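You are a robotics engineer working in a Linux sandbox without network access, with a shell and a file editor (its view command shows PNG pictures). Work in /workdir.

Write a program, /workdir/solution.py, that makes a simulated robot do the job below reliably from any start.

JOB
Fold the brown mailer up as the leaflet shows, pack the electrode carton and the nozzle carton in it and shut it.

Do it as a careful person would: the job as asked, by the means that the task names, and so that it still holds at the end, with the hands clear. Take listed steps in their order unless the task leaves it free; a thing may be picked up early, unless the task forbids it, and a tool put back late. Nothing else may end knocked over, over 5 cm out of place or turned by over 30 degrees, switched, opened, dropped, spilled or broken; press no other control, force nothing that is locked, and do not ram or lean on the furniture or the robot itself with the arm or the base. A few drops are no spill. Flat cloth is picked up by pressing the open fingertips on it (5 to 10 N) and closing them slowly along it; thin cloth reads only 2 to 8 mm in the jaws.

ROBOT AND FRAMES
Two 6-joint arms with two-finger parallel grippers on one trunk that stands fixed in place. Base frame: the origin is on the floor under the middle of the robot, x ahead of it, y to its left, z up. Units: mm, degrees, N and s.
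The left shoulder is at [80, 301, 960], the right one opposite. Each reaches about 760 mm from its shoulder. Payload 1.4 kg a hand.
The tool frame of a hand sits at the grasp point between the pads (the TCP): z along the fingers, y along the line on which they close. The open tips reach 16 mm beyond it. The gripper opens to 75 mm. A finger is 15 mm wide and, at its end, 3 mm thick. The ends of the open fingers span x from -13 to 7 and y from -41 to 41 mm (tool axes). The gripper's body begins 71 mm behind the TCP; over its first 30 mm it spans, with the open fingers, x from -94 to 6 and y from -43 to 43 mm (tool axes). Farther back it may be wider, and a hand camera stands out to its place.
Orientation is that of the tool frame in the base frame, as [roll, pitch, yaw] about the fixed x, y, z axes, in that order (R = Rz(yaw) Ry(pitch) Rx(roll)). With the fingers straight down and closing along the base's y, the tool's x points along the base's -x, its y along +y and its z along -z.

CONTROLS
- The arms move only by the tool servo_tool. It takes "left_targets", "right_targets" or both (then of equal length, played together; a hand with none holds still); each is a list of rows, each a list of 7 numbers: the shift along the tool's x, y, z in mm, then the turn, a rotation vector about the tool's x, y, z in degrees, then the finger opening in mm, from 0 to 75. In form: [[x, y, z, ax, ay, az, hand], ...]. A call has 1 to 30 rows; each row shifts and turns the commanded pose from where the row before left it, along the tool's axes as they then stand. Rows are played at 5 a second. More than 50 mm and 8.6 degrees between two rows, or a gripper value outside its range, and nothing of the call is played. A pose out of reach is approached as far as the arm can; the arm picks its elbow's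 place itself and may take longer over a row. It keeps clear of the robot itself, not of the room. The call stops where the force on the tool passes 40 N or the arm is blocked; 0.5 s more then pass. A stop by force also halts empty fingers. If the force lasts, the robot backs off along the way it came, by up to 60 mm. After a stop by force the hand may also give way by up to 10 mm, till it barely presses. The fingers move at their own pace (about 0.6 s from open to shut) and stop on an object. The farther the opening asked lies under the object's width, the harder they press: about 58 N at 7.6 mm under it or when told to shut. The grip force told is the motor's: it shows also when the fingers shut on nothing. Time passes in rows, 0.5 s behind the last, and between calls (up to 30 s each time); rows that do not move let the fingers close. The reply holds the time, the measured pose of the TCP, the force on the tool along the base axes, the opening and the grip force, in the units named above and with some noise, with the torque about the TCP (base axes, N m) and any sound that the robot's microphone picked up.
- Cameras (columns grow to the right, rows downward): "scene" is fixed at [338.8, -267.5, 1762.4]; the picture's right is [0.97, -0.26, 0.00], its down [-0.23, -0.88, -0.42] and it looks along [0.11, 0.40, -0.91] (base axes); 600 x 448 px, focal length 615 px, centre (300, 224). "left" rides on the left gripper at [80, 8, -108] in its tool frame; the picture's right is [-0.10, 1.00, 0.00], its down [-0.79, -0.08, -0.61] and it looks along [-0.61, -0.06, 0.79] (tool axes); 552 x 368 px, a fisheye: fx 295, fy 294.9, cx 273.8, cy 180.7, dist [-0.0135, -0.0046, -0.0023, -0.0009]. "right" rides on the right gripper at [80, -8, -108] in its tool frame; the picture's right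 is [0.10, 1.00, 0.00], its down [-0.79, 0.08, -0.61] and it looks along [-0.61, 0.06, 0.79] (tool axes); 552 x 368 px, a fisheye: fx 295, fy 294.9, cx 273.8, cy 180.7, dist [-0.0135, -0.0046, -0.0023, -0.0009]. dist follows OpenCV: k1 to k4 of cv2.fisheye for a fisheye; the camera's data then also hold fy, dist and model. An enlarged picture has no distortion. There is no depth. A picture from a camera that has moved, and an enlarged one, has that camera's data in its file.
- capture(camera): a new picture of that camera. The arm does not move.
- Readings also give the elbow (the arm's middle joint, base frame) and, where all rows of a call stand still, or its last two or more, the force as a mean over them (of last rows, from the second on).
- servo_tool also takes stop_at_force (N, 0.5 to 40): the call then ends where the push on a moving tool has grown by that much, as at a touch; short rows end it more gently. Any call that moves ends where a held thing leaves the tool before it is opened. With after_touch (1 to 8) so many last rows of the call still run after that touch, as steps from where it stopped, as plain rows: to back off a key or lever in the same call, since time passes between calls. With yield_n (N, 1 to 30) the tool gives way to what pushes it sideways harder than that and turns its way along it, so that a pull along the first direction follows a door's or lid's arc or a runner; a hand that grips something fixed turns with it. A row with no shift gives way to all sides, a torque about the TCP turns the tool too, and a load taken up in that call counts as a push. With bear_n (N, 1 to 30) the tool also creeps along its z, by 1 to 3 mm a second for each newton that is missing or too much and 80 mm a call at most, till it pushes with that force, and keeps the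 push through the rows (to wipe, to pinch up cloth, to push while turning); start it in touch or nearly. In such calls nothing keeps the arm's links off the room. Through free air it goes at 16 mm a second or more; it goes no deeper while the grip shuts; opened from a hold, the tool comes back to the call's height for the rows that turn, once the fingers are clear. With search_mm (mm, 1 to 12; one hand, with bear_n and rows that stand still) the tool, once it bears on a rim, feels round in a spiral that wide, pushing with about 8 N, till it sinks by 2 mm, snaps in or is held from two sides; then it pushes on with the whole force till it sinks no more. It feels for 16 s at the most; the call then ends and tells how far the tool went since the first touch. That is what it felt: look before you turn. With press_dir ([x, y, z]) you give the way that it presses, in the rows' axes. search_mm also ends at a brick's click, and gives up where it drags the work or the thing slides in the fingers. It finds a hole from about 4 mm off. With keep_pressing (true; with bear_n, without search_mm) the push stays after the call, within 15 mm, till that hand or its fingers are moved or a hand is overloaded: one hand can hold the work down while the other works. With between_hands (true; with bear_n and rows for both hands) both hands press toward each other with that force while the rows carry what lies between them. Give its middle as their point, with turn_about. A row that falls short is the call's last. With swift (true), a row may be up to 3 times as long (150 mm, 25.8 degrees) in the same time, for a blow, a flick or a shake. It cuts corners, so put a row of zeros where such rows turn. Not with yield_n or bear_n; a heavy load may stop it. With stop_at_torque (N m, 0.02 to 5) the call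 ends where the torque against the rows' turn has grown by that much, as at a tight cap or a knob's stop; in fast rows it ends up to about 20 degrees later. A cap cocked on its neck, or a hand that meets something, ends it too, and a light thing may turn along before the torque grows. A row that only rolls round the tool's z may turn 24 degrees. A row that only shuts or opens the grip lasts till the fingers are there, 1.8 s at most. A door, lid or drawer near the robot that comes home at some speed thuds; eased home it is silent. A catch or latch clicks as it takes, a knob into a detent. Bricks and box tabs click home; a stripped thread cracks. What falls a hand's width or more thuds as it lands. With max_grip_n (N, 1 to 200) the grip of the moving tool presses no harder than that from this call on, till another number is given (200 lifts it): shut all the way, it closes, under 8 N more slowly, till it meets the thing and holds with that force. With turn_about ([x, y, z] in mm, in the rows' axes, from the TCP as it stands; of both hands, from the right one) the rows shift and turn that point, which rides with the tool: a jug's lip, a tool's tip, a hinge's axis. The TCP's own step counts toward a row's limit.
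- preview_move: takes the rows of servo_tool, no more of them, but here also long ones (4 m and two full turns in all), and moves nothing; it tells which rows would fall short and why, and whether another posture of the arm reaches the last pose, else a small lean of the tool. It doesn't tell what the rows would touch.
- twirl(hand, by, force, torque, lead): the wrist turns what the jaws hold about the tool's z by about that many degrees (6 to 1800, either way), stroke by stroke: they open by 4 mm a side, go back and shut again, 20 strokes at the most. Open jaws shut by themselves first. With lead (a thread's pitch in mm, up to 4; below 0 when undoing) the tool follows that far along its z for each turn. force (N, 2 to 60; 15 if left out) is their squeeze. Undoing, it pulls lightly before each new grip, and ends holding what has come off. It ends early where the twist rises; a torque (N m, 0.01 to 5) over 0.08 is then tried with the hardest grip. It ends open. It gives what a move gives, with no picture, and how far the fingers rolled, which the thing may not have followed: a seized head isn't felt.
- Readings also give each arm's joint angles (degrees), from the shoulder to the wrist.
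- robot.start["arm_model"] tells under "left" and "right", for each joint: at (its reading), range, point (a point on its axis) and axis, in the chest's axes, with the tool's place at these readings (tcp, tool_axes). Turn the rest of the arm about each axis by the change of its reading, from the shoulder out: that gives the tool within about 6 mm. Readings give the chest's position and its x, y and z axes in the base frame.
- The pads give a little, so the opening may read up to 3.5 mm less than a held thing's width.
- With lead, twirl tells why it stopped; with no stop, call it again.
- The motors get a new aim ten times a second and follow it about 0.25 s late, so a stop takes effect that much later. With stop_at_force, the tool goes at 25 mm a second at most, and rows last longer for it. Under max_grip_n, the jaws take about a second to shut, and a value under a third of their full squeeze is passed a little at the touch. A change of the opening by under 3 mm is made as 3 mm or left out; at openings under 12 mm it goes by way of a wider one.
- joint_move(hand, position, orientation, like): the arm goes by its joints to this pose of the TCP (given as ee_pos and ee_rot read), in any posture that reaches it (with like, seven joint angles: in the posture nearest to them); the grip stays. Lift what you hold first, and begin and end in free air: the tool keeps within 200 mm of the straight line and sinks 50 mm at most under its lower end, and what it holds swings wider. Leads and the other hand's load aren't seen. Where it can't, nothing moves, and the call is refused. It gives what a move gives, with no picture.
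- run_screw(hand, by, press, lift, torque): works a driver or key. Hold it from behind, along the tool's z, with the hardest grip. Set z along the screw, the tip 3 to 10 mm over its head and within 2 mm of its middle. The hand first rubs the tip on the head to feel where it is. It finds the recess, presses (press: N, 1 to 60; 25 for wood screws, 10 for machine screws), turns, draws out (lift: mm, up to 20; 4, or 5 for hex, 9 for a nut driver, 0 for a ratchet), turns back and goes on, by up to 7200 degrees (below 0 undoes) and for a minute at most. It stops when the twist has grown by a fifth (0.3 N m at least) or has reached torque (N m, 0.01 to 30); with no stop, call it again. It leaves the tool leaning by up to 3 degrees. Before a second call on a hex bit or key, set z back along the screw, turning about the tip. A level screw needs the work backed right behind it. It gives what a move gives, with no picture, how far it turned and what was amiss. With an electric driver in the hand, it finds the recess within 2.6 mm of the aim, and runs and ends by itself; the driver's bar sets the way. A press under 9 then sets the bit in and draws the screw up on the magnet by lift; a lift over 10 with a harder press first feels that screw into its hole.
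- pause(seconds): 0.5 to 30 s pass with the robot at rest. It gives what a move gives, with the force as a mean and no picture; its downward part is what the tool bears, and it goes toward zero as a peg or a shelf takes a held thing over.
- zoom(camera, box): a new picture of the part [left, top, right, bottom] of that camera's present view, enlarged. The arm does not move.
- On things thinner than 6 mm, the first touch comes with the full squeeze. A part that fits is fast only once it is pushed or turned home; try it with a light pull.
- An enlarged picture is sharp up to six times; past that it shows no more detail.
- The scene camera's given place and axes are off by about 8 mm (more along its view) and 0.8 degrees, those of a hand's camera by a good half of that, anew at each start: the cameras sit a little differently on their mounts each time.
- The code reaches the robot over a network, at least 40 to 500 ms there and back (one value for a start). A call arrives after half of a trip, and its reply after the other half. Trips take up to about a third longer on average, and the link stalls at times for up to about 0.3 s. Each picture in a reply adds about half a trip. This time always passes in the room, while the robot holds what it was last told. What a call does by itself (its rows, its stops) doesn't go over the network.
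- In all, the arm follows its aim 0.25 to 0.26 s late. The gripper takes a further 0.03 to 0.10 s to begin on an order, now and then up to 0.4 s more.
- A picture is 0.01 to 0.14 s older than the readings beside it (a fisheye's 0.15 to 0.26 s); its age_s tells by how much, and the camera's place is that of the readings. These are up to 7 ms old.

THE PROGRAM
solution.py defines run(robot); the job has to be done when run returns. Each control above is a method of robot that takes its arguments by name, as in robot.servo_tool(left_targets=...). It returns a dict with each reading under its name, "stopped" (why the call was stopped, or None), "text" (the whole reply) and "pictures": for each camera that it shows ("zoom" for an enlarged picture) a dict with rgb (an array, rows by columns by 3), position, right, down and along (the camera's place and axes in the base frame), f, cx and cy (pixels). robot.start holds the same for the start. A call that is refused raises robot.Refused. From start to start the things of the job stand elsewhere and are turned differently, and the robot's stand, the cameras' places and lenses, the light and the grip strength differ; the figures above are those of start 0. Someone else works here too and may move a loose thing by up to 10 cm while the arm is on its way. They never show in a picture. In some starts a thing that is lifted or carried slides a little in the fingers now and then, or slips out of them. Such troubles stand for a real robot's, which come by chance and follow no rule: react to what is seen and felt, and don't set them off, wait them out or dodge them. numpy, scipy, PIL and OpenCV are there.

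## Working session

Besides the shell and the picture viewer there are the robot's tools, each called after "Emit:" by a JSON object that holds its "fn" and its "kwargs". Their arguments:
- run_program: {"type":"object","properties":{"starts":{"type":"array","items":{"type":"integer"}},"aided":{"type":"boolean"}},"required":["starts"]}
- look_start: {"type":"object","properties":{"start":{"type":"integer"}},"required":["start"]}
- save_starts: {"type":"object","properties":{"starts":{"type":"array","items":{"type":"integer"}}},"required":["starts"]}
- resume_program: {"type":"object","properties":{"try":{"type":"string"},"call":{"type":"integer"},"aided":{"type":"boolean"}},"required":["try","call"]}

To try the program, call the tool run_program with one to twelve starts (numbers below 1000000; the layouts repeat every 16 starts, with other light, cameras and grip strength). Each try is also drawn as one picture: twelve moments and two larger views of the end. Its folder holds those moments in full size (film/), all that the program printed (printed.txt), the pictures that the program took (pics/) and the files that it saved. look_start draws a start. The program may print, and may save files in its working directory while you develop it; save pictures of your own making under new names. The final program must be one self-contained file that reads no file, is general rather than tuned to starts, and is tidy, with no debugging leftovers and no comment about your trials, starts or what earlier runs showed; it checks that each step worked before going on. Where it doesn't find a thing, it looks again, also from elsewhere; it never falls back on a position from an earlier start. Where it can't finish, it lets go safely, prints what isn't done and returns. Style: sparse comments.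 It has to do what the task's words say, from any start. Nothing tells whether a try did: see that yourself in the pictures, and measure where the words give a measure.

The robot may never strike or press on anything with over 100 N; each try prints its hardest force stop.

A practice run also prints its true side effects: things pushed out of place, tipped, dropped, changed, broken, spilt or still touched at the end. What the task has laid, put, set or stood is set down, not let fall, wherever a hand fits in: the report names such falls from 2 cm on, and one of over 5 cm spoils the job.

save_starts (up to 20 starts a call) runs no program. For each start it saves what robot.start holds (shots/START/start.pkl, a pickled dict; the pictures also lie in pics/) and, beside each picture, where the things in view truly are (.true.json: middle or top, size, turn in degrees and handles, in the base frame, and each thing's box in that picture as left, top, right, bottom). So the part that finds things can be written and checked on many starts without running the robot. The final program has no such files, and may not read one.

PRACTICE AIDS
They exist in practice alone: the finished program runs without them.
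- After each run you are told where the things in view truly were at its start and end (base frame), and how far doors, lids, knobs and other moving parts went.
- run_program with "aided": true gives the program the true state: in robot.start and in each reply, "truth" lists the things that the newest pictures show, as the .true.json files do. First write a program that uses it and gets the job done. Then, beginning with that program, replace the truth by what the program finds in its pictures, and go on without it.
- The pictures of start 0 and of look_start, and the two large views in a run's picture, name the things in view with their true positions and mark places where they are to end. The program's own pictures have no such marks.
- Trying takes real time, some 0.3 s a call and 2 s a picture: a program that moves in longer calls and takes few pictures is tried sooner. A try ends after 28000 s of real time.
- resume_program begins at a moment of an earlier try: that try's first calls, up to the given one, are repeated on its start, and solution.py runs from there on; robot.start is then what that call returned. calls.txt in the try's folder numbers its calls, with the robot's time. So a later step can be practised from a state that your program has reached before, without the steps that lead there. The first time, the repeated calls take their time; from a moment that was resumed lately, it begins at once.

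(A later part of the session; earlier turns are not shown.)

```bash
cd /workdir; cat src/fold.py
```

```text
from bench import *

LOCKED = {'outer': 90, 'top': 82, 'inner': 98, 'front ear': 89, 'back ear': 89}


def spring(length, angle):
    """The moment (N mm) of a crease of this length that is bent this far for the first time."""
    return 1.5 * length * np.radians(0.46 * angle + 3)


class Folder(Bench):
    """The steps of the leaflet."""

    home = None

    def lift_edge(self, hand, hinge, out, camera, length, top, lean, follow, push, tilt=0):
        """One pad comes down on the table, bears on a flat flap's edge and takes it up by friction."""
        rig, grip = self.rig, 7.3 / sin(lean)
        pad = (0.5, np.sign(slanted(out, 0, camera)[:, 1] @ out) * grip / 2, TIP)

        def at(angle, gap, push, press):
            along = cos(angle) * out + sin(angle) * UP
            return self.way(slanted(out, lean - follow * angle, camera, tilt), np.r_[hinge, 0.5] + (length + gap) * along,
                            grip, pad, -push * along - press * UP)

        self.approach(hand, at(0, 7, 0, 0))
        rig.move(hand, [at(0, 7, 0, -8), at(0, 7, 0, 6)], step=10, hold=1); self.show('down', hand, pad)
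        press = 6 + np.clip(8 - rig.force(hand)[2], -5, 6)
        rig.move(hand, [at(0, 7, 0, press), at(0, 0, 14, press)], step=7, hold=1); self.show('edge', hand, pad)
        rise = [at(a, 0, np.interp(a, (0, 8), (14, push)), 0) for a in np.linspace(0, top, 19)[1:]]
        rig.move(hand, [at(0, 0, 14, press - 5)] + rise, step=20, hold=3); self.show('up', hand, pad)
        rig.move(hand, [at(0.8 * top, 0, 6, 0), at(0.5 * top, 0, 2, 0), at(0.45 * top, 12, 0, 0)], step=12); self.show('off', hand, pad)

    def raise_edge(self, hand, names, point, *args):
        """Lifts a flap's edge till it stays high enough for fingertips to pass under. names: its panels, inner first."""
        for attempt in range(7):
            height = apply(panel_frames(np.eye(4), self.folds)[names[-1]], (*point, 0))[2]
            print('edge at', round(height, 1))
            if height >= 9:
                return
            self.lift_edge(hand, *args)
            self.folds[names[0]] = max(self.folds.get(names[0], 0), 4)
            self.look([hand], moved=2.5, loose={name: 12 if len(names) == 1 else 6 for name in names})
        raise Trouble(f'the {names[-1]} flap does not come up')

    def raise_front(self, lean, follow):
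        self.raise_edge('right', ('front',), (25, -111), (25, -51.5), -Y, -X, 59.5, 42, lean, follow, 16)

    def loosen_front(self):
        self.hold_down('left', (22, 28), slanted(Y, 50, -X), -5 * Y)
        self.raise_front(6, 0.7)
        self.let_go('left', (0, 25, 50))

    def push_wall(self, hand, name, out, lead):
        """Shut fingertips lift a wall from behind, crease it nearly flat and let it come back upright."""
        rig = self.rig

        def at(angle, gap=0.0, load=1.0):
            axes = slanted(out, np.interp(angle, (25, 40, 90, 140, 170), lead), -X)
            return self.behind(name, {name: angle}, (18, out[1] * 98.5), axes, gap, load * spring(170, angle) / 47)

        rig.move(hand, [at(a) for a in range(34, 171, 8)], step=9, hold=2); self.show('top', hand); self.show('top', OTHER[hand])
        rig.robot.pause(seconds=6)
        rig.move(hand, [at(a, load=max(0, a - 100) / 70) for a in range(170, 89, -10)] + [at(88, 8, 0)], step=12); self.show('off', hand)
        self.folds.update({name: 94, f'left {name} ear': -40, f'right {name} ear': -40})
        self.let_go(hand, 25 * out + 15 * UP)

    def back_wall(self):
        rig, (left, right) = self.rig, HANDS
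        self.hold_down(right, (18, -22), slanted(-Y, 50, -X))
        self.raise_edge(left, ('back', 'lid', 'tuck'), (18, 262), (18, 51.5), Y, -X, 210.7, 35, 6, 0.8, 9)

        def under(y, z, lean):
            return self.way(slanted(Y, lean, -X), (18, 51.5 + y, z), 0)

        self.approach(left, under(224, 3, 52), back=(0, 5, 12))
        rig.move(left, [under(224, 3, 52), under(194, 4, 52)], step=12); self.show('in', left)
        rig.move(left, [under(186, 35, 62), under(170, 75, 72), under(143, 110, 74)], step=12); self.show('lift', left)
        rig.move(left, [under(128, 88, 74), under(88, 52, 73)], step=12, hold=1); self.show('half', left)
        rig.move(left, [under(102 * cos(a), 102 * sin(a), 70) for a in range(40, 91, 10)], step=12, hold=3); self.show('arc', left)
        rig.move(left, [under(102 * cos(a), 102 * sin(a), 70) for a in range(80, 39, -10)] + [under(50, 20, 70)], step=16); self.show('deep', left)

        self.push_wall(left, 'back', Y, (70, 70, 55, 40, 25))
        self.let_go(right, (0, -20, 50))
        self.folds.update(lid=-2, tuck=0)
        self.park(left)
        self.look([right])

    def front_wall(self):
        rig, (left, right) = self.rig, HANDS
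        axes, upright = slanted(-Y, 54, -X), slanted(-Y, 1, -X, 16)
        self.approach(right, self.way(slanted(-Y, 16, -X), (25, -175, 30), 0))
        self.approach(left, self.way(upright, (18, -25, 5), 0))
        self.hold_down(left, (18, 20), upright, -5 * Y)
        self.folds['back'] = 85
        self.raise_front(16, 0)
        self.approach(right, self.way(axes, (18, -122, 3), 0), back=(0, -5, 12))
        rig.move(right, [self.way(axes, (18, -122, 3), 0), self.way(axes, (18, -96, 4), 0)], step=9, hold=1); self.show('in', right)
        self.push_wall(right, 'front', -Y, (56, 58, 56, 58, 61))
        self.let_go(left, (0, -15, 70))
        self.park(right)
        self.look([left])

    def carry(self, hand, poses):
        """Takes the mailer by its front wall through these poses."""
        rig, angle = self.rig, self.folds['front']
        wall = panel_frames(np.eye(4), self.folds)['front']

        def ease(axes, point):
            held = inv(self.pose) @ self.way(axes, point, 0).pose
            return min(rig.ease({hand: Way(frame(None, 30 * UP) @ pose @ held, 0)}) for pose in [self.pose] + poses)

        axes, point = max(((slanted(-Y, 84 - angle, -X, tilt), apply(wall, (x, -89, CARD / 2)))
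                           for tilt in (0, 10, 20) for x in (-25, -45, -62)), key=lambda option: ease(*option))
        print('carry', point, ease(axes, point))
        self.approach(hand, self.way(axes, point, 34), back=-38 * axes[:, 2])
        rig.move(hand, [self.way(axes, point, 34)], hold=1)
        rig.move(hand, [self.way(axes, point, 0)], hold=2, max_grip_n=30); self.show('pinch', hand)
        held = inv(self.pose) @ rig.pose(hand)
        rig.move(hand, [Way(frame(None, 3 * UP) @ pose @ held, 0) for pose in [self.pose] + poses], step=15, turn=5); self.show('carried', hand)
        rig.move(hand, [Way(poses[-1] @ held, 0)], hold=1)
        rig.settle({hand: Way(poses[-1] @ held, 0)}, (1, 1, 0))
        self.pose = planar(*(rig.pose(hand) @ inv(held))[:2, 3], yaw_of(rig.pose(hand) @ inv(held)))
        rig.move(hand, [Way(self.pose @ held, 30)], hold=2, max_grip_n=200); self.show('set', hand)
        self.let_go(hand, -45 * axes[:, 2])

    def recentre(self):
        """Once it has its long walls, the mailer is kept with its lid away from the robot, where the hands reach both ends."""
        for _ in range(3):
            off = inv(self.home) @ self.pose
            if np.linalg.norm(off[:2, 3]) < 16 and abs(yaw_of(off)) < 6:
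                return
            self.withdraw()
            self.carry('left', [between(self.pose, self.home, 0.5), self.home])
            self.look(['left'], BOX_SIGHT, moved=8)
        raise Trouble('the mailer cannot be brought into place')

    def turn_round(self):
        low = self.fixtures[(self.fixtures[:, 2] == TABLE) & (abs(self.fixtures[:, 1]) < 170), 0]
        self.home = planar(np.clip(low.min(initial=900) - 170, 385, 395), 0, -90)
        self.recentre()

    def hold_floor(self, s):
        """The hand opposite to the end s bears on the floor."""
        self.hold_down(END[-s], (-40 * s, -5), stance(205, 28, 195, s))

    def release_floor(self, s):
        self.let_go(END[-s], (-30 * s, 0, 70))
        self.park(END[-s])

    def ear(self, s, wall):
        rig, hand, name = self.rig, END[s], f'{END[s]} {wall} ear'
        first, last, y = {'back': ((-15, 52, -120), (-40, 52, -135), 1), 'front': ((0, 35, -130), (20, 35, -145), -1)}[wall]

        def at(angle, gap=0.0, load=1.0, height=None):
            axes = stance(*(first + np.subtract(last, first) * angle / 135), s)
            height = height or np.interp(angle, (-20, 30, 85, 148), (20, 32, 34, 11))
            return self.behind(name, {name: angle, wall: np.interp(angle, (0, 90), (self.folds[wall], 90))},
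                               (120 * s, (51.5 + height) * y), axes, gap, load * spring(54, max(0, angle)) / 35)

        self.hold_floor(s)
        begin = int(self.folds.get(name, 0))
        gap = 12 - 0.2 * min(0, begin)
        self.approach(hand, at(begin, gap, 0), back=(30 * s, 0, 12))
        rig.move(hand, [at(begin, gap, 0)] + [at(a) for a in range(begin, 147, 12)] + [at(148)], step=10, hold=15); self.show('top', hand)
        rig.move(hand, [at(a, 0, max(0, a - 85) / 60, 10) for a in range(145, 80, -15)] + [at(78, 8, 0, 12)], step=12); self.show('off', hand)
        self.folds.update({name: 85, wall: 83})
        self.let_go(hand, (25 * s, 0, 15))
        if (s, wall) == (1, 'front'):
            self.release_floor(s)
        self.look([hand], moved=3)

    def side(self, s):
        """One fingertip lifts the side flap and curls it over the ears while the other keeps its outer wall up."""
        hand = END[s]
        panels = [f'{hand} {name}' for name in ('outer', 'top', 'inner')]
        self.hold_floor(s)
        self.raise_edge(hand, panels, (212 * s, -28), (88.3 * s, -28), s * X, -Y, 123.4, 34, 7, 0, 11, 16)
        self.rig.clicks = 0
        self.roll(s)
        self.lock(s)
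        self.park(hand)
        self.release_floor(s)
        self.look([END[-s]], BOX_SIGHT)
        if not self.rig.clicks and self.folds[panels[0]] == LOCKED['outer']:
            self.park()
            self.press_ridge(s)
            self.look([END[-s]], BOX_SIGHT)

    def roll(self, s):
        rig, hand, out = self.rig, END[s], s * X
        outer, top, inner = (f'{hand} {name}' for name in ('outer', 'top', 'inner'))
        first = np.sign(slanted(out, 0, -Y)[:, 1] @ -out)

        def at(rise, curl, far, lean, tilt, spread, push):
            panel = panel_frames(np.eye(4), {outer: rise, top: curl / 2, inner: curl / 2})[inner]
            tip = apply(panel, (s * (154 + far), -8, -1))
            grip = spread * max(0, 90 - s * tip[0]) / cos(lean)
            force = -push * out - 2 * sin(min(curl, 90)) * UP
            return self.way(slanted(out, lean, -Y, tilt), tip, grip, (0.5, first * (grip / 2 + 2 * (curl < 60)), TIP - 1), force)

        axes = slanted(out, 54, -Y, 5)
        self.approach(hand, self.way(axes, (222 * s, -8, 3), 0), back=(5 * s, 0, 12))
        rig.move(hand, [self.way(axes, (222 * s, -8, 3), 0), self.way(axes, (195 * s, -8, 4), 0)], step=9); self.show('in', hand)
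        keys = np.array([(3, 22, 38, 54, 5, 0, 0), (15, 25, 32, 58, 10, 0, 0), (40, 26, 32, 58, 20, 0, 0.5), (68, 28, 32, 45, 26, 0, 1),
                (88, 50, 32, 22, 28, 0, 1.5), (90, 60, 33, 20, 28, 1.6, 1.5), (90, 90, 36, 20, 28, 1.35, 1), (90, 110, 38, 18, 28, 1, 2),
                (90, 135, 42, 8, 26, 1, 2)])
        rig.move(hand, [at(*(a + (b - a) * f)) for a, b in zip(keys, keys[1:]) for f in np.linspace(0, 1, 6)[1:]], step=15); self.show('rolled', hand)

    def lock(self, s):
        """Pinches the double wall shut and slides down it, which drags the inner wall along till its tab clicks."""
        rig, hand = self.rig, END[s]

        def at(x, z, grip, press=0.0):
            return self.way(slanted(s * X, np.interp(x, (72, 82), (5, 0)), -Y, 24), (x * s, -5, z), grip, force=-press * UP)

        def slide(top):
            for z in range(top, 4, -4):
                if not rig.clicks and self.where(hand)[2] > 4.6 and rig.force(hand)[2] < 32:
                    rig.move(hand, [at(85, z, 6, 24)], step=2.5, hold=1); self.show('press', hand)

        rig.move(hand, [at(72, 12, 40), at(77, 12, 28)], step=6, hold=1); self.show('deep', hand)
        rig.move(hand, [at(80, 13, 24), at(82, 13, 20), at(83, 14, 16), at(84, 14, 12.5), at(84, 14, 6, -3)], step=4, hold=2); self.show('pinch', hand)
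        slide(13)
        for _ in range(3):
            if not rig.clicks:
                rig.move(hand, [at(85, 6, 6)] + [at(85, 6, 12)] * 2 + [at(84, 36, 12)] * 2 + [at(84, 36, 6)], step=8, hold=2); self.show('again', hand)
                slide(33)
        self.folds.update({f'{hand} {name}': angle for name, angle in LOCKED.items()}, front=89, back=89)
        rig.move(hand, [at(85, self.where(hand)[2] + 3, rig.arms[hand].grip, 2)], step=5, hold=1)
        rig.move(hand, [at(85, self.where(hand)[2] + 1, 26)], hold=2); self.show('open', hand)
        self.let_go(hand, (0, -28, 66)); self.show('away', hand)

    def press_ridge(self, s):
        """The fingertips, set across the double wall's top, press its tab home."""
        hand, axes = END[s], slanted(-Y, 12, s * X)

        def at(z, press=0.0):
            return self.way(axes, (82.5 * s, -8, z), 0, force=-press * UP)

        self.approach(hand, at(68), back=(0, 0, 12))
        self.rig.move(hand, [at(68)], hold=1)
        extra = self.rig.settle({hand: at(68)}, within=1.5)[hand]; self.show('over', hand)
        for press in (8, 14):
            if not self.rig.clicks:
                self.rig.move(hand, [at(61, press).shifted(extra)], step=4, hold=4); self.show('ridge', hand)
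        self.let_go(hand); self.show('off', hand)

    def put_in(self, name, y, height, lean, clear=0.0):
        """Sets a carton down lengthwise on the mailer's floor."""
        rig, (_, (_, width), hand) = self.rig, CARTONS[name]
        goal = self.pose @ frame(rot(X, lean), (0, y, CARD + clear + width / 2 * abs(sin(lean))))
        held = frame(slanted(X, 0, -SIDE[hand] * X, 10), (0, 0, height)) @ frame(None, -np.array(TIPS))
        start, _ = self.pick(name, [held])

        def over(pose, z, grip, press=0.0):
            return Way(frame(None, z * UP) @ pose @ held, grip, -press * UP)

        far = apply(inv(self.pose), start[:3, 3])[0]
        near = np.sign(far) * 195
        passes = [(max(far, near, key=abs), 0, 25), (near, 0, 25), (0.9 * near, 0, 78), (0, y / 3, 78)]
        self.bear(name, [over(start, 22, 0)] + [over(self.pose @ frame(rot(X, lean), at), 0, 0) for at in passes], step=30, turn=8); self.show('over', hand)
        self.bear(name, [over(goal, 20, 0)])
        extra = rig.settle({hand: over(goal, 20, 0)}, within=1.5)[hand]; self.show('in', hand)
        goal = frame(None, extra) @ goal
        rig.move(hand, [over(goal, 0, 0, 0 if clear else 2)], step=8, hold=1); self.show('put', hand)
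        rig.move(hand, [over(goal, 0, width + 5)], hold=2, max_grip_n=200); self.show('open', hand)
        rig.move(hand, [Way(goal @ held @ frame(None, (0, 0, -z)), grip) for z, grip in ((22, width + 5), (30, 0))], step=8, hold=2); self.show('up', hand)

    def nudge(self, hand):
        """The fingers spread between the back wall and the carton, which so moves toward the front."""
        axes = slanted(-Y, 20, -SIDE[hand] * X, 10)
        spread = [(36 - g / 4.5, 10 + g / 8, g) for g in range(12, 37, 4)]
        path = [(26, 38, 0), (36, 11, 0), (36, 10, 0), *spread, spread[-1], spread[-1]]
        if self.where(hand)[2] > 60:
            self.approach(hand, self.way(axes, (0, 10, 55), 0))
        self.rig.move(hand, [self.way(axes, (0, y, z), grip) for y, z, grip in path], step=8); self.show('nudged', hand)
        self.rig.move(hand, [self.way(axes, (0, y, z), 20) for y, z in ((27, 15), (27, 16), (27, 17), (0, 85))], step=14)

    def shove(self, out, near):
        """Astride a wall, the fingers slide down it and spread, which moves a carton off that wall."""
        s = int(out[0] or np.sign(near[0]))
        spot, thick, camera = ((84 * s, np.clip(near[1], -20, -5)), 9, -Y) if out[0] else ((22 * s, -51.5), 3, s * X)

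        def at(z, gap):
            return self.way(slanted(out, 0, camera, 22), (*spot, z), thick + gap)

        self.park()
        self.approach(END[s], at(45, 20), back=(0, 0, 30))
        self.rig.move(END[s], [at(45, 20), at(40, 0)], hold=2, max_grip_n=4); self.show('astride', END[s])
        self.rig.move(END[s], [at(11, 0)], step=6, hold=1); self.show('wedge', END[s])
        self.rig.move(END[s], [at(11, gap) for gap in (9, 12, 16)], hold=2, max_grip_n=200); self.show('shoved', END[s])
        self.rig.move(END[s], [at(11, 10), at(85, 10)])

    def contents(self, hand):
        """The cartons that show through the mailer's mouth: points on each, and how sure their places are."""
        views, found = self.look([hand], TOP_SIGHT).views, {}
        mouth = apply(self.pose, shell(-79, 79, -50, 50, 60, 60, 25))
        for view in views:
            view.open *= cv2.fillConvexPoly(0 * view.open, cv2.convexHull(view.project(mouth).round().astype(np.int32)), 1)
        for name, (colour, size, _) in CARTONS.items():
            pose, score = max((find_carton(view, colour, size, apply(self.pose, CARD * UP), 60) for view in views), key=lambda f: f[1])
            self.show_found(name, [(pose, score)])
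            if score > 0.3:
                found[name] = carton_points(name, inv(self.pose) @ pose), score
        return found

    def pack(self, name):
        """Puts a carton in, clear of where the next one, the wings and the tuck flap come down."""
        hand = CARTONS[name][2]
        if name in self.cartons or name not in self.contents(hand):
            self.park()
            if name == 'electrode':
                self.put_in(name, 3, 6, 11)
                self.nudge(hand)
            else:
                self.put_in(name, 26, 9, 16, 8)
                self.let_go(hand, (0, -25, 60))
        for _ in range(3):
            found = self.contents(hand)
            if name not in found:
                raise Trouble(f'the {name} carton is not in the mailer')
            points = np.concatenate([np.zeros((1, 3))] + [points for points, score in found.values() if score > 0.6])
            out, limit = max(((-Y, 44), (X, 69), (-X, 69)), key=lambda wall: (points @ wall[0]).max() - wall[1])
            if (points @ out).max() > limit:
                self.shove(out, points[(points @ out).argmax()])
            elif name == 'electrode' and points[:, 1].max() > 7:
                self.nudge(hand)
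            else:
                return

    def on_tuck(self, s, lid, tuck, grip=0.0, force=None):
        """The hand at the end s pinches the tuck flap from its free edge."""
        panel = panel_frames(np.eye(4), {**self.folds, 'lid': lid, 'tuck': tuck})['tuck']
        axes = panel[:3, :3] @ aim(-cos(33) * Y - sin(33) * s * X, s * X)
        return self.way(axes, apply(panel, (32 * s, 226, CARD / 2)), grip, force=force)

    def wing(self, s):
        rig, hand, holder, name = self.rig, END[s], END[-s], f'{END[s]} wing'
        lid = self.folds['lid']
        upright = max(self.folds['tuck'], 90 - self.folds['back'] - lid)
        self.park()
        self.approach(holder, self.on_tuck(-s, lid, upright, 36), back=(-25 * s, 0, 45))
        rig.move(holder, [self.on_tuck(-s, lid, upright, 36)], hold=1)
        rig.move(holder, [self.on_tuck(-s, lid, upright, 0)], hold=3, max_grip_n=200); self.show('pinch', holder)
        rig.move(holder, [self.on_tuck(-s, 12, 0, 0, -9 * UP)], step=6, hold=1); self.show('hold', holder)
        self.folds.update(lid=12, tuck=0)

        def at(angle, gap=0.0, load=1.0):
            axes = stance(*np.add((2, 58, -70), np.multiply((-32, 10, -40), angle / 150)), s)
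            return self.behind(name, {name: angle}, (110 * s, 170), axes, gap, load * spring(91, max(60, angle)) / 33)

        def both(ways):
            return {hand: ways, holder: [self.on_tuck(-s, 12, 0, 0, -9 * UP - way.force @ self.pose[:3, :3] * 0.7) for way in ways]}

        self.approach(hand, at(0, 12, 0), back=(30 * s, 5, 10))
        rig.together(both([at(0, 12, 0)] + [at(a) for a in range(0, 61, 12)]), step=10); self.show('60', hand)
        rig.together(both([at(a) for a in range(72, 145, 12)] + [at(148)]), step=10, hold=4); self.show('top', hand); self.show('top', holder)
        rig.robot.pause(seconds=6)
        rig.together(both([at(a, 0, max(0, a - 85) / 60) for a in range(145, 80, -15)] + [at(75, 10, 0)]), step=12); self.show('off', hand)
        self.folds[name] = 91
        self.let_go(hand, (25 * s, 0, 10))

    def drop_tuck(self, s, lid, tuck):
        hand = END[s]
        self.rig.move(hand, [self.on_tuck(s, lid, tuck)], step=5)
        self.rig.move(hand, [self.on_tuck(s, lid, tuck, 34)], hold=2); self.show('open', hand)
        self.folds.update(lid=lid, tuck=tuck)
        self.let_go(hand, -55 * (inv(self.pose) @ self.rig.pose(hand))[:3, 2])

    def bend_tuck(self, s):
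        """One hand holds the front wall while the other, which has the tuck flap, turns it over."""
        rig, hand, holder = self.rig, END[s], END[-s]
        axes = slanted(-Y, 0, -s * X, 48)

        def wall(grip, force=0 * UP):
            return self.way(axes, (-41 * s, -52, 44), grip, force=force)

        rig.move(hand, [self.on_tuck(s, 0, 0, 0, -4 * UP)], step=6)
        self.folds['lid'] = 0
        self.approach(holder, wall(28), back=(-22 * s, 0, 26))
        rig.move(holder, [wall(28)], hold=1)
        rig.move(holder, [wall(0)], hold=3, max_grip_n=200)
        rig.move(holder, [wall(0, -8 * UP - 1.5 * Y)], step=5); self.show('wall', holder)
        for lid, tuck in ((-8, 30), (-16, 60), (-23, 85), (-27, 102)):
            rig.move(hand, [self.on_tuck(s, lid, tuck, 0, 2.5 * Y - 3 * UP)], step=10, turn=4, hold=1); self.show('bend', hand)
        rig.move(hand, [self.on_tuck(s, -12, 75), self.on_tuck(s, -4, 60)], step=10, turn=4); self.show('back', hand)
        rig.move(holder, [wall(0), wall(28)], hold=2)
        self.let_go(holder, (-35 * s, -5, 32))
        self.park(holder)
        self.drop_tuck(s, 8, 54)
        self.folds.update(lid=3, tuck=51)

    def close(self, s):
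        """One hand backs the mailer. The other, astride the tuck flap's crease, curls the flap and leads it inside."""
        rig, hand, backer = self.rig, END[s], END[-s]
        lid, rest = self.folds['lid'], min(self.folds['tuck'], 85)

        def pad(side, lean, point, grip, force):
            axes = slanted(-Y, lean, s * X, 32)
            return self.way(axes, point, grip, (0.5, side * np.sign(axes[1, 1]) * grip / 2, TIP - 1), force)

        def at(lid, tuck, gap=0.0):
            panels = panel_frames(np.eye(4), {'back': 90, 'lid': lid, 'tuck': tuck})
            flap = panels['tuck']
            front = apply(flap, (0, 241, -gap))
            across = apply(panels['lid'], (0, 178, np.interp(lid, (48, 55), (-3, 0)))) - front
            lean = max(np.degrees(np.arcsin(unit(across)[2])), np.interp(lid, (0, 48), (8, -5)))
            load = np.clip((tuck - rest) / (102 - rest), 0, 1) * spring(146, max(tuck, 102)) / 31
            drag = np.interp(lid, (48, 62), (1, 3)) - load * (0.31 + cos(tuck))
            return pad(-1, lean, front, np.linalg.norm(across), (load * flap[:3, 2] + drag * flap[:3, 1]) * (not gap))

        def down(lid, lean, grip, press):
            panel = panel_frames(np.eye(4), {'back': 90, 'lid': lid})['lid']
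            return pad(1, lean, apply(panel, (0, 178, -3)), grip, -press * UP)

        def backing(way, gap=0.0):
            push = max(0, way.force @ self.pose[:3, 1])
            return self.behind('back', {'back': 90}, (0, 94), stance(168, 60, 275, s), gap, push)

        def both(ways, gap=0.0):
            return {hand: ways, backer: [backing(way, gap) for way in ways]}

        entered = lid > 65
        first = down(lid - 8, 16, 75, 0) if entered else at(lid, rest, 8)
        self.park()
        self.approach(backer, backing(first, 12), back=(-15 * s, 3, 10))
        self.approach(hand, first, back=(0, 0, 15))
        extra = rig.follow(both([first], 3), step=8)
        if not entered:
            extra = rig.follow(both([at(a, rest + 4) for a in np.linspace(lid, 48, 9)]), extra, step=8); self.show('half', hand); self.show('half', backer)
            for tuck in (72, 88, 102, 112):
                if tuck > rest + 7:
                    extra = rig.follow(both([at(48, tuck - 7), at(48, tuck)]), extra, step=5); self.show('curl', hand)
            for angles in ((55, 112), (61, 111), (66, 109), (67, 108)):
                extra = rig.follow(both([at(*angles)]), extra, step=5); self.show('enter', hand)
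            extra = rig.follow(both([down(68, 24, 52, 3), down(70, 18, 66, 4), down(74, 18, 75, 4)]), extra, step=4); self.show('free', hand)
        extra = rig.follow(both([down(82, 16, 75, 6)], 2), extra, step=4); self.show('down', hand)
        extra = rig.follow(both([down(90, 16, 75, 9)], 4), extra, step=4); self.show('down', hand)
        extra = rig.follow(both([down(90, 16, 75, 14)], 12), extra, step=4); self.show('down', hand)
        self.folds.update(lid=91, tuck=88)
        self.let_go(backer, (-30 * s, 10, 25)); self.show('off', hand)
        self.let_go(hand, (0, -10, 55)); self.show('off', hand)
        self.look([hand], END_SIGHT)

    def first_wing(self):
        self.wing(1)
        self.drop_tuck(-1, 5, 0)
        self.look(['right'], BOX_SIGHT)

    def wing_and_tuck(self):
        self.wing(-1)
        self.park('left')
        self.bend_tuck(1)
        self.look(['right'], BOX_SIGHT)

    def steps(self):
        """What is to be done, the folds that it leaves, and how."""
        return [('finding the mailer', {}, self.get_bearings),
                *((f'moving the {name} carton aside', {}, self.set_aside, name) for name in CARTONS),
                ('laying the mailer out', {}, self.lay_out),
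                ('lifting the front flap', {}, self.loosen_front),
                ('the back wall', {'back': 94}, self.back_wall),
                ('the front wall', {'front': 94}, self.front_wall),
                ('turning the mailer', {}, self.turn_round),
                *((f'the {END[s]} {wall} ear', {f'{END[s]} {wall} ear': 85}, self.ear, s, wall) for s in (1, -1) for wall in ('back', 'front')),
                *((f'the {END[s]} side wall', {f'{END[s]} {name}': angle for name, angle in LOCKED.items()}, self.side, s) for s in (-1, 1)),
                *((f'packing the {name} carton', {}, self.pack, name) for name in CARTONS),
                ('the right wing', {'right wing': 91}, self.first_wing),
                ('the left wing and the tuck flap', {'left wing': 91, 'tuck': 51}, self.wing_and_tuck),
                ('shutting the lid', {'lid': 91, 'tuck': 88}, self.close, 1)]

    def achieve(self, folds, step, *args):
        """Repeats a step, with a fresh look in between, till it has gone through and the pictures show its folds."""
        def made():
            return all(self.folds[name] > angle - 10 for name, angle in folds.items())

        for _ in range(4):
            try:
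                if self.home is not None:
                    self.recentre()
                step(*args)
                if made():
                    return
                trouble = Trouble('the card has sprung back')
            except Trouble as error:
                trouble = error
            print(f'Looking again: {trouble}.')
            self.folds.update(folds)
            self.withdraw() if self.edge is None else self.regain()
            if folds and made():
                return
        raise trouble


def run(robot):
    folder = Folder(Rig(robot))
    steps = folder.steps()
    try:
        while steps:
            folder.achieve(*steps[0][1:])
            del steps[0]
        print('The mailer is folded, packed and shut.')
    except Trouble as trouble:
        print(f'Giving up: {trouble}. Not done:', ', '.join(step[0] for step in steps) + '.')
    with contextlib.suppress(Trouble):
        folder.withdraw()
```

```bash
cd /workdir; cat src/bench.py
```

```text
from eyes import *
import contextlib
import itertools

X, Y = np.array([1.0, 0, 0]), np.array([0, 1.0, 0])
TIPS = (0.5, 0, TIP)
MIDDLE = np.array([0, 70, 0.0])
DRAG_SPOTS = np.array(mirrored([(55, -85), (108, -75), (60, 0), (118, -30), (118, 30), (185, 0), (108, 75), (55, 80),
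                                (55, 135), (55, 185)]), float)
CARTONS = {'electrode': ('blue', (118, 38), 'left'), 'nozzle': ('yellow', (80, 36), 'right')}
# Where the left hand looks from: azimuth and size of its lean, azimuth of its camera, tilt, fingertips' height.
FIRST_SIGHTS = ((90, 0, 180, 0, 170), (180, 0, 180, 30, 130), (180, 20, 90, 40, 90), (90, 55, 180, 0, 80))
MORE_SIGHTS = ((90, 28, 180, 22, 130), (90, 45, 180, 10, 60), (100, 42, 225, 0, 100), (180, 0, 180, 10, 110), (180, 0, 90, 8, 150))
BOX_SIGHT, TOP_SIGHT, END_SIGHT = (90, 20, 150, 20, 130), (180, 10, 90, -10, 110), (180, 20, 90, 38, 70)


def sin(deg):
    return np.sin(np.radians(deg))


def cos(deg):
    return np.cos(np.radians(deg))


def slanted(toward, lean, camera, tilt=0.0):
    """Tool axes: fingers down, the hand tilted toward its camera's side, then leant toward another."""
    upright = aim(-cos(tilt) * UP - sin(tilt) * unit(camera), unit(camera))
    return rot(unit(np.cross(UP, toward)), lean) @ upright


def heading(azimuth, s=1):
    return np.array([s * cos(azimuth), sin(azimuth), 0])


def stance(azimuth, lean, camera, s=1):
    """Tool axes of a hand that leans toward one azimuth with its camera toward another; s = -1 mirrors them."""
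    return slanted(heading(azimuth, s), lean, heading(camera, s))


def raised(way, height, grip):
    return Way(frame(None, height * UP) @ way.pose, grip)


def carton_points(name, pose):
    half = np.divide(CARTONS[name][1], 2)
    return apply(pose, shell(-half[0], half[0], -half[1], half[1], 0, CARTON_HEIGHT, 12))


def crowding(points, others, room):
    """How many of the others lie within this room of the points, seen from above."""
    return (cKDTree(points[:, :2]).query(others[:, :2], distance_upper_bound=room)[0] < room).sum()


class Bench:
    """Keeps track of what is on the table and lays it out. Points are in the mailer's frame unless told otherwise."""

    def __init__(self, rig):
        self.rig, self.eyes = rig, Eyes(rig)
        self.pose, self.folds, self.checked, self.cartons = None, {}, {}, {}
        self.fixtures, self.edge = np.zeros((0, 3)), None

    def way(self, axes, point, grip, offset=TIPS, force=None):
        """The point `offset` of the tool at a point, exerting a force there."""
        pose = self.pose @ frame(axes, np.asarray(point, float) - axes @ offset)
        return Way(pose, grip, None if force is None else self.pose[:3, :3] @ force, apply(self.pose, point))

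    def where(self, hand, offset=TIPS):
        return apply(inv(self.pose) @ self.rig.pose(hand), offset)

    def others(self):
        return np.concatenate([self.fixtures] + [carton_points(*item) for item in self.cartons.items()])

    def refresh(self):
        self.rig.things = np.concatenate([self.others()] + ([] if self.pose is None else [mailer_points(self.pose, self.folds)]))

    def park(self, *hands):
        self.refresh()
        for hand in hands or HANDS:
            self.rig.park(hand)

    def approach(self, hand, way, back=(0, 0, 25)):
        self.refresh()
        self.rig.travel(hand, frame(None, self.pose[:3, :3] @ back) @ way.pose, way.grip)

    def behind(self, name, folds, spot, axes, gap=0.0, push=0.0, grip=0.0):
        """The shut fingertips against a panel's outer face, at a spot in the flat blank's coordinates."""
        panel = panel_frames(np.eye(4), {**self.folds, **folds})[name]
        normal = panel[:3, 2]
        reach = (block(-4.5, 5.5, -3, 3, -1, 0) @ axes.T @ normal).max()
        return self.way(axes, apply(panel, (*spot, 0)) - (reach + gap) * normal, grip, force=push * normal)

    def hold_down(self, hand, spot, axes, brace=0 * UP, press=22, grip=0):
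        point = np.array([*spot, CARD + 3 * abs(axes[2, 1])])
        away = np.linalg.norm(self.where(hand) - point)
        if away < 12 and self.rig.force(hand)[2] > 0.7 * press:
            return
        if away > 60:
            self.approach(hand, self.way(axes, point, grip))
        self.rig.move(hand, [self.way(axes, point + 6 * UP, grip), self.way(axes, point, grip, force=brace - 0.8 * press * UP)], step=10, hold=1)
        self.show('hold', hand)
        asked = 0.8 * press
        for _ in range(3):
            missing = press - self.rig.force(hand)[2]
            if abs(missing) < 3:
                break
            asked += missing
            self.rig.move(hand, [self.way(axes, point, grip, force=brace - asked * UP)], hold=2); self.show('hold', hand)

    def let_go(self, hand, shift=(0, 0, 30)):
        pose, grip = self.rig.pose(hand), self.rig.arms[hand].grip
        self.rig.move(hand, [Way(frame(None, s) @ pose, grip) for s in (6 * UP, self.pose[:3, :3] @ shift)], step=20)

    def peer(self, hand, target, azimuth, lean, camera, tilt, height):
        """A view from a hand's camera, aimed as nearly at a point on the table as the arm allows, or None."""
        rig, s = self.rig, SIDE[hand]
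        axes = slanted(heading(s * azimuth), lean, heading(s * camera), tilt)
        eye, ray = axes @ (80, 0, -124) + height * UP, axes @ (-sin(24), 0, cos(24))
        self.refresh()
        for dx, dy in sorted(itertools.product(range(-120, 121, 30), range(-70, 141, 35)), key=lambda d: np.hypot(*d)):
            tips = np.maximum(target, (300, -900, 0)) + (dx, dy * s, 0) + ray * eye[2] / ray[2] - eye + height * UP
            pose = frame(axes, tips - axes @ TIPS)
            if tips[0] > 190 and rig.ease({hand: Way(pose, 75)}) > 22 and arm_gap(hand, ik(hand, pose)[0], 75, rig.obstacles(hand)) > 30:
                rig.travel(hand, pose, 75, hold=3)
                return self.eyes.take(hand)

    def roam(self, hands, target):
        """Views of a place from one hand after the other, which is parked again unless the caller has seen enough."""
        for hand in hands:
            for sight in FIRST_SIGHTS[:3]:
                view = self.peer(hand, target, *sight)
                if view:
                    yield view
            self.park(hand)

    def find_blank(self):
        self.pose = None
        self.park()
        for view in itertools.chain([self.eyes.take('scene')], self.roam(HANDS, np.array([370, 0, TABLE]))):
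            pose, share, seen = find_blank(view)
            if share > max(0.35, 0.7 * seen):
                self.pose = pose
                self.park()
                return
        raise Trouble('the flat mailer is not to be seen')

    def blank_moved(self, before):
        """Whether the scene camera shows the blank elsewhere than in an earlier view."""
        fits = [Fit([self.eyes.renewed(view)], self.pose, {}, (20, 20, 0.1, 0.1, 0.1, 4), {}).search().refine()
                for view in (before, self.eyes.take('scene', mailer_points(self.pose, {})))]
        return np.linalg.norm(fits[0].x - fits[1].x) > 2 or fits[1].support() < fits[0].support() - 0.3

    def survey(self, sights):
        """All cameras look at the flat blank, which tells how they and the arms are off. Returns their views."""
        eyes = self.eyes
        for _ in range(3):
            earlier, enough = list(eyes.sights), True
            self.park()
            eyes.new_blank(self.pose)
            views = [eyes.take('scene', mailer_points(self.pose, {}))]
            eyes.learn(views[0])
            for hand in HANDS:
                own = []
                for sight in sights:
                    view = self.peer(hand, apply(eyes.blank(), MIDDLE), *sight)
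                    own += [view] * bool(view and eyes.learn(view))
                if len(own) > 2:
                    eyes.learn_tips(own)
                views, enough = views + own, enough and len(own) > 2
                self.park(hand)
            self.pose = eyes.blank()
            if not self.blank_moved(views[0]):
                if enough:
                    return [eyes.renewed(view) for view in views]
                sights = FIRST_SIGHTS + MORE_SIGHTS
            else:
                eyes.sights = earlier
                eyes.solve()
            self.find_blank()
        raise Trouble('the hand cameras do not show the flat mailer well enough')

    def views(self, hands, sight, moved):
        """The scene camera's view of the mailer and those of some hands, as they stand or sent to look."""
        if sight:
            self.park()
        points = mailer_points(self.pose, self.folds)[::8]
        views = [self.eyes.take('scene', np.concatenate([points + shift for shift in 2 * moved * BALL * (1, 1, 0)]))]
        for hand in hands:
            if sight:
                self.park()
            views.append(self.peer(hand, apply(self.pose, (0, 15, 0)), *sight) if sight else self.eyes.take(hand))
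        return [view for view in views if view]

    def look(self, hands=(), sight=None, moved=4.0, loose=(), least=0.6):
        """Finds the mailer anew. Of the folds seen, it takes over the loose ones and those that are far from what was meant."""
        fit = fit_mailer(self.views(hands, sight, moved), self.pose, self.folds, self.checked, moved, dict(loose))
        if fit.support() < least:
            raise Trouble('the mailer does not look as it should')
        pose, seen = fit.state()
        self.pose = planar(*pose[:2, 3], yaw_of(pose))
        self.folds.update({name: angle for name, angle in seen.items() if name in loose or abs(angle - self.folds[name]) > 10})
        self.checked = dict(self.folds)
        return fit

    def withdraw(self):
        """Sets down or lets go of what the hands hold, and parks them."""
        rig = self.rig
        for hand in HANDS:
            if np.linalg.norm(rig.pose(hand)[:3, 3] - PARK[hand][:3, 3]) > 20:
                with contextlib.suppress(Trouble):
                    if rig.squeeze(hand) > 8 and rig.width(hand) > 25:
                        rig.move(hand, [raised(Way(rig.pose(hand), 0), TABLE + 20 - rig.pose(hand)[2, 3], 0)], stop_at_force=12)
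                with contextlib.suppress(Trouble):
                    pose, grip = rig.pose(hand), rig.width(hand) + 14 * (rig.squeeze(hand) > 3 and rig.width(hand) > 1.5)
                    rig.move(hand, [Way(pose, grip)], hold=2, max_grip_n=200)
                    rig.move(hand, [raised(Way(pose @ frame(None, (0, 0, -40)), 0), 20, grip)])
        for hand in HANDS:
            with contextlib.suppress(Trouble):
                self.park(hand)
        self.park()

    def regain(self):
        """Clears the view and seeks the mailer over a wide area, from several sides."""
        for sight, moved in ((BOX_SIGHT, 25), (FIRST_SIGHTS[0], 50), (TOP_SIGHT, 70)):
            with contextlib.suppress(Trouble):
                self.withdraw()
                self.look(HANDS, sight, moved)
                self.park()
                return
        self.withdraw()
        self.look(HANDS, BOX_SIGHT, 25, least=0.45)
        self.park()

    def spot_carton(self, name, view, near=(430, 0, TABLE), reach=540):
        colour, size, _ = CARTONS[name]
        pose, score = find_carton(view, colour, size, np.array(near, float), reach)
        pose, score = find_carton(view, colour, size, pose[:3, 3], 20)
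        if score > 0.62:
            self.cartons[name] = pose
        return score > 0.62

    def find_carton(self, name):
        hand = CARTONS[name][2]
        self.cartons.pop(name, None)
        for view in itertools.chain([self.eyes.take('scene')], *(self.roam([h], np.array([420, 300 * SIDE[h], TABLE])) for h in (hand, OTHER[hand]))):
            if self.spot_carton(name, view):
                return
        raise Trouble(f'the {name} carton is not to be seen')

    def take_stock(self):
        view = self.eyes.take('scene')
        for name in CARTONS:
            self.spot_carton(name, view)
        known = [mailer_points(self.pose, self.folds)] + [carton_points(*item) for item in self.cartons.items()]
        self.fixtures = find_obstacles(view, np.concatenate(known))

    def pick(self, name, holds):
        """Takes a carton across its width by the first of these holds (tool poses in its frame) that is within easy reach."""
        rig, hand = self.rig, CARTONS[name][2]

        def merit(option):
            ways = [raised(Way(option[0] @ option[1], 0), z, 62) for z in (0, 60)]
            q = ik(hand, ways[0].pose)[0]
            return min(24, *(rig.ease({hand: way}) for way in ways), 2 * arm_gap(hand, q, 62, self.fixtures)) - 0.01 * abs(q[5])

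        for _ in range(6):
            if name not in self.cartons:
                self.find_carton(name)
            self.refresh()
            options = [(self.cartons[name] @ planar(0, 0, turn, 0), held) for held in holds for turn in (0, 180)]
            pose, held = options[np.argmax([merit(option) - 1.5 * (k // 2) for k, option in enumerate(options)])]
            rig.travel(hand, raised(Way(pose @ held, 0), 60, 0).pose, 70, hold=2)
            if not self.spot_carton(name, self.eyes.take(hand), pose[:3, 3], 130):
                self.park(hand)
                self.find_carton(name)
                continue
            off = inv(pose) @ self.cartons[name]
            if np.linalg.norm(off[:3, 3]) > 25 or abs(wrap(yaw_of(off), 180)) > 20:
                continue
            pose = pose @ planar(*off[:2, 3], wrap(yaw_of(off), 180), 0)
            way = Way(pose @ held, 64)
            rig.move(hand, [raised(way, 25, 64), way], hold=1); self.show('at', hand)
            still_there = self.spot_carton(name, self.eyes.take(hand), pose[:3, 3], 130)
            still_there &= np.linalg.norm((self.cartons[name] - pose)[:2, 3]) < 15
            if still_there and rig.pose(hand)[2, 3] < way.pose[2, 3] + 6:
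                rig.move(hand, [raised(way, 0, 0)], hold=4, max_grip_n=25); self.show('grip', hand)
                if self.holds(name):
                    return pose, held
            rig.move(hand, [raised(way, 0, 70)] * 3 + [raised(way, 60, 70)], max_grip_n=200)
        raise Trouble(f'the {name} carton cannot be gripped')

    def holds(self, name):
        _, (_, width), hand = CARTONS[name]
        return abs(self.rig.width(hand) - width) < 5

    def bear(self, name, ways, **options):
        self.cartons.pop(name, None)
        self.rig.move(CARTONS[name][2], ways, hold=1, **options)
        if not self.holds(name):
            raise Trouble(f'the {name} carton has slipped out')

    def set_aside(self, name):
        """Puts a carton where it is out of the folding hands' way."""
        rig, hand = self.rig, CARTONS[name][2]
        holds = [frame(slanted(Y, lean, -X, tilt), (0, 0, 5 + abs(lean) / 2)) @ frame(None, -np.array(TIPS))
                 for lean, tilt in ((0, 0), (0, 14), (0, 26), (7, 14), (-7, 14), (12, 26), (-12, 26))]
        taken = np.r_[mailer_points(self.pose, self.folds), self.fixtures[self.fixtures[:, 2] == TABLE]]
        places = [planar(max(400, self.edge + 85) + dx, y * SIDE[hand], 0) for y in (388, 410, 435) for dx in (0, 60)]
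        place = min(places, key=lambda pose: crowding(carton_points(name, pose), taken, 22))
        start, held = self.pick(name, holds)
        ends = [Way(pose @ held, 0) for pose in (start, place, place @ planar(0, 0, 180, 0))]
        end = max(ends[1:], key=lambda way: min(rig.ease({hand: Way(between(ends[0].pose, way.pose, f), 0)}) for f in (0.5, 1))
                  - 0.1 * abs(yaw_of(inv(ends[0].pose) @ way.pose)))
        self.bear(name, [raised(ends[0], 17, 0), raised(end, 17, 0), raised(end, 1, 0)], step=25); self.show('put', hand)
        rig.move(hand, [raised(end, 1, 62)], hold=2, max_grip_n=200)
        rig.move(hand, [raised(end, 65, 62)], step=25)
        self.cartons[name] = place
        self.park(hand)

    def drag_ways(self, spot, axes, poses, height=0.0, press=0.0):
        points = np.array([apply(pose, (*spot, CARD + 1 + height)) for pose in poses])
        steps = np.diff(points, axis=0, prepend=points[:1])
        drag = 0.6 * steps / (np.linalg.norm(steps, axis=1, keepdims=True) + 0.3)
        return [Way(frame(axes, p - axes @ TIPS), 0, press * (d - UP), p) for p, d in zip(points, drag)]

    def drag_holds(self, path):
        """For each hand a spot on the blank and tool axes that serve all along a path, or None."""
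        rig = self.rig

        def choices(hand):
            for spot in DRAG_SPOTS:
                track = np.array([apply(pose, (*spot, 0)) for pose in path])
                if track[:, 0].min() > self.edge + 22:
                    for tilt in (-5, 12, -18):
                        axes = slanted(SIDE[hand] * Y, 10, -X, tilt)
                        if all(rig.ease({hand: way}) > 20 and arm_gap(hand, ik(hand, way.pose)[0], 0, self.fixtures) > 10
                               for way in self.drag_ways(spot, axes, path[::4])):
                            yield spot, axes, track[:, 1]
                            break

        pairs = [(min((left[2] - right[2]).min(), 170) - 0.2 * abs(np.linalg.norm(left[0] - right[0]) - 230)
                  - 0.15 * np.linalg.norm(left[0] + right[0]), {'left': left[:2], 'right': right[:2]})
                 for left, right in itertools.product(*map(choices, HANDS))]
        score, holds = max(pairs, key=lambda pair: pair[0], default=(0, None))
        return holds if score > 90 else None

    def drag(self, path, holds):
        """Both hands bear on the flat blank, far apart, and draw it over the table."""
        rig = self.rig

        def both(poses, lift, bearing=1):
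            return {hand: [way.shifted(extra[hand]) for way in self.drag_ways(spot, axes, poses, lift, bearing * press[hand])]
                    for hand, (spot, axes) in holds.items()}

        travel = {hand: np.linalg.norm(apply(path[-1] - path[0], (*spot, 0))) for hand, (spot, _) in holds.items()}
        press = {hand: 3 + 8 * travel[hand] / max(travel.values()) for hand in HANDS}
        extra = {hand: np.zeros(3) for hand in HANDS}
        self.refresh()
        for hand in sorted(HANDS, key=lambda h: abs(rig.pose(h)[1, 3] - both(path[:1], 0)[OTHER[h]][0].at[1])):
            rig.travel(hand, both(path[:1], 25, 0)[hand][0].pose, 0)
        rig.together(both(path[:1], 0), step=9, hold=1); self.show('down', 'left'); self.show('down', 'right')
        holds = {hand: (self.where(hand)[:2], axes) for hand, (_, axes) in holds.items()}
        for stage in (slice(1, 3), slice(3, 5), slice(5, 7), slice(7, 9), slice(8, 9)):
            for hand in HANDS:
                extra[hand][2] += np.clip((rig.force(hand)[2] - press[hand] - 1) / 3, -2, 5)
            ways = {hand: track[stage] for hand, track in both(path, 0).items()}
            rig.together(ways, step=10)
            for hand in HANDS:
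                miss = rig.miss(hand, ways[hand][-1].shifted(-extra[hand]))
                extra[hand][:2] = np.clip(extra[hand] + 0.5 * miss, -12, 12)[:2]
        self.pose = path[-1]; self.show('slid', 'left'); self.show('slid', 'right')
        rig.together({hand: [Way(frame(None, z * UP) @ rig.pose(hand), 0) for z in (-2, 5, 60)] for hand in HANDS}, step=14)

    def lay_out(self):
        """Brings the blank to lie with its lid to the left, where both hands reach behind its long walls."""
        self.look(moved=10)
        low = self.others()[self.others()[:, 2] < TABLE + 5]

        def crowded(pose):
            return crowding(mailer_points(pose, {}), low, 8)

        best = np.clip(self.edge + 130, 335, 395)
        goal = min((planar(x, -40, 0) for x in np.arange(best, 315, -8)), key=crowded)
        for _ in range(9):
            turn = -yaw_of(self.pose)
            if abs(turn) < 5 and np.linalg.norm(self.pose[:3, 3] - goal[:3, 3]) < 14:
                self.survey(MORE_SIGHTS)
                return
            options, start = [], apply(self.pose, MIDDLE)
            for share, reach, back in itertools.product((1, 0.6, 0.3, 0), (1, 0.5), (0, 15, 35, 60)):
                step = share * turn / np.ceil(abs(turn) / 52 + 0.01)
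                middle = start + reach * (apply(goal, MIDDLE) - start) - back * X
                path = [planar(*(start + f * (middle - start))[:2], f * step - turn) @ frame(None, -MIDDLE) for f in np.linspace(0, 1, 9)]
                left = abs(turn - step) + 0.15 * np.linalg.norm(apply(goal, MIDDLE) - middle)
                options.append((left + 4 * sum(map(crowded, path[1:])), path))
            for _, path in sorted(options, key=lambda option: option[0]):
                holds = self.drag_holds(path)
                if holds:
                    break
            else:
                break
            self.drag(path, holds)
            self.look(HANDS, moved=14)
        raise Trouble('the flat mailer cannot be brought into place')

    def get_bearings(self):
        self.find_blank()
        self.take_stock()
        views = self.survey(FIRST_SIGHTS)
        self.edge = find_edge(views + [self.eyes.take('scene')], self.pose)
        self.take_stock()
```

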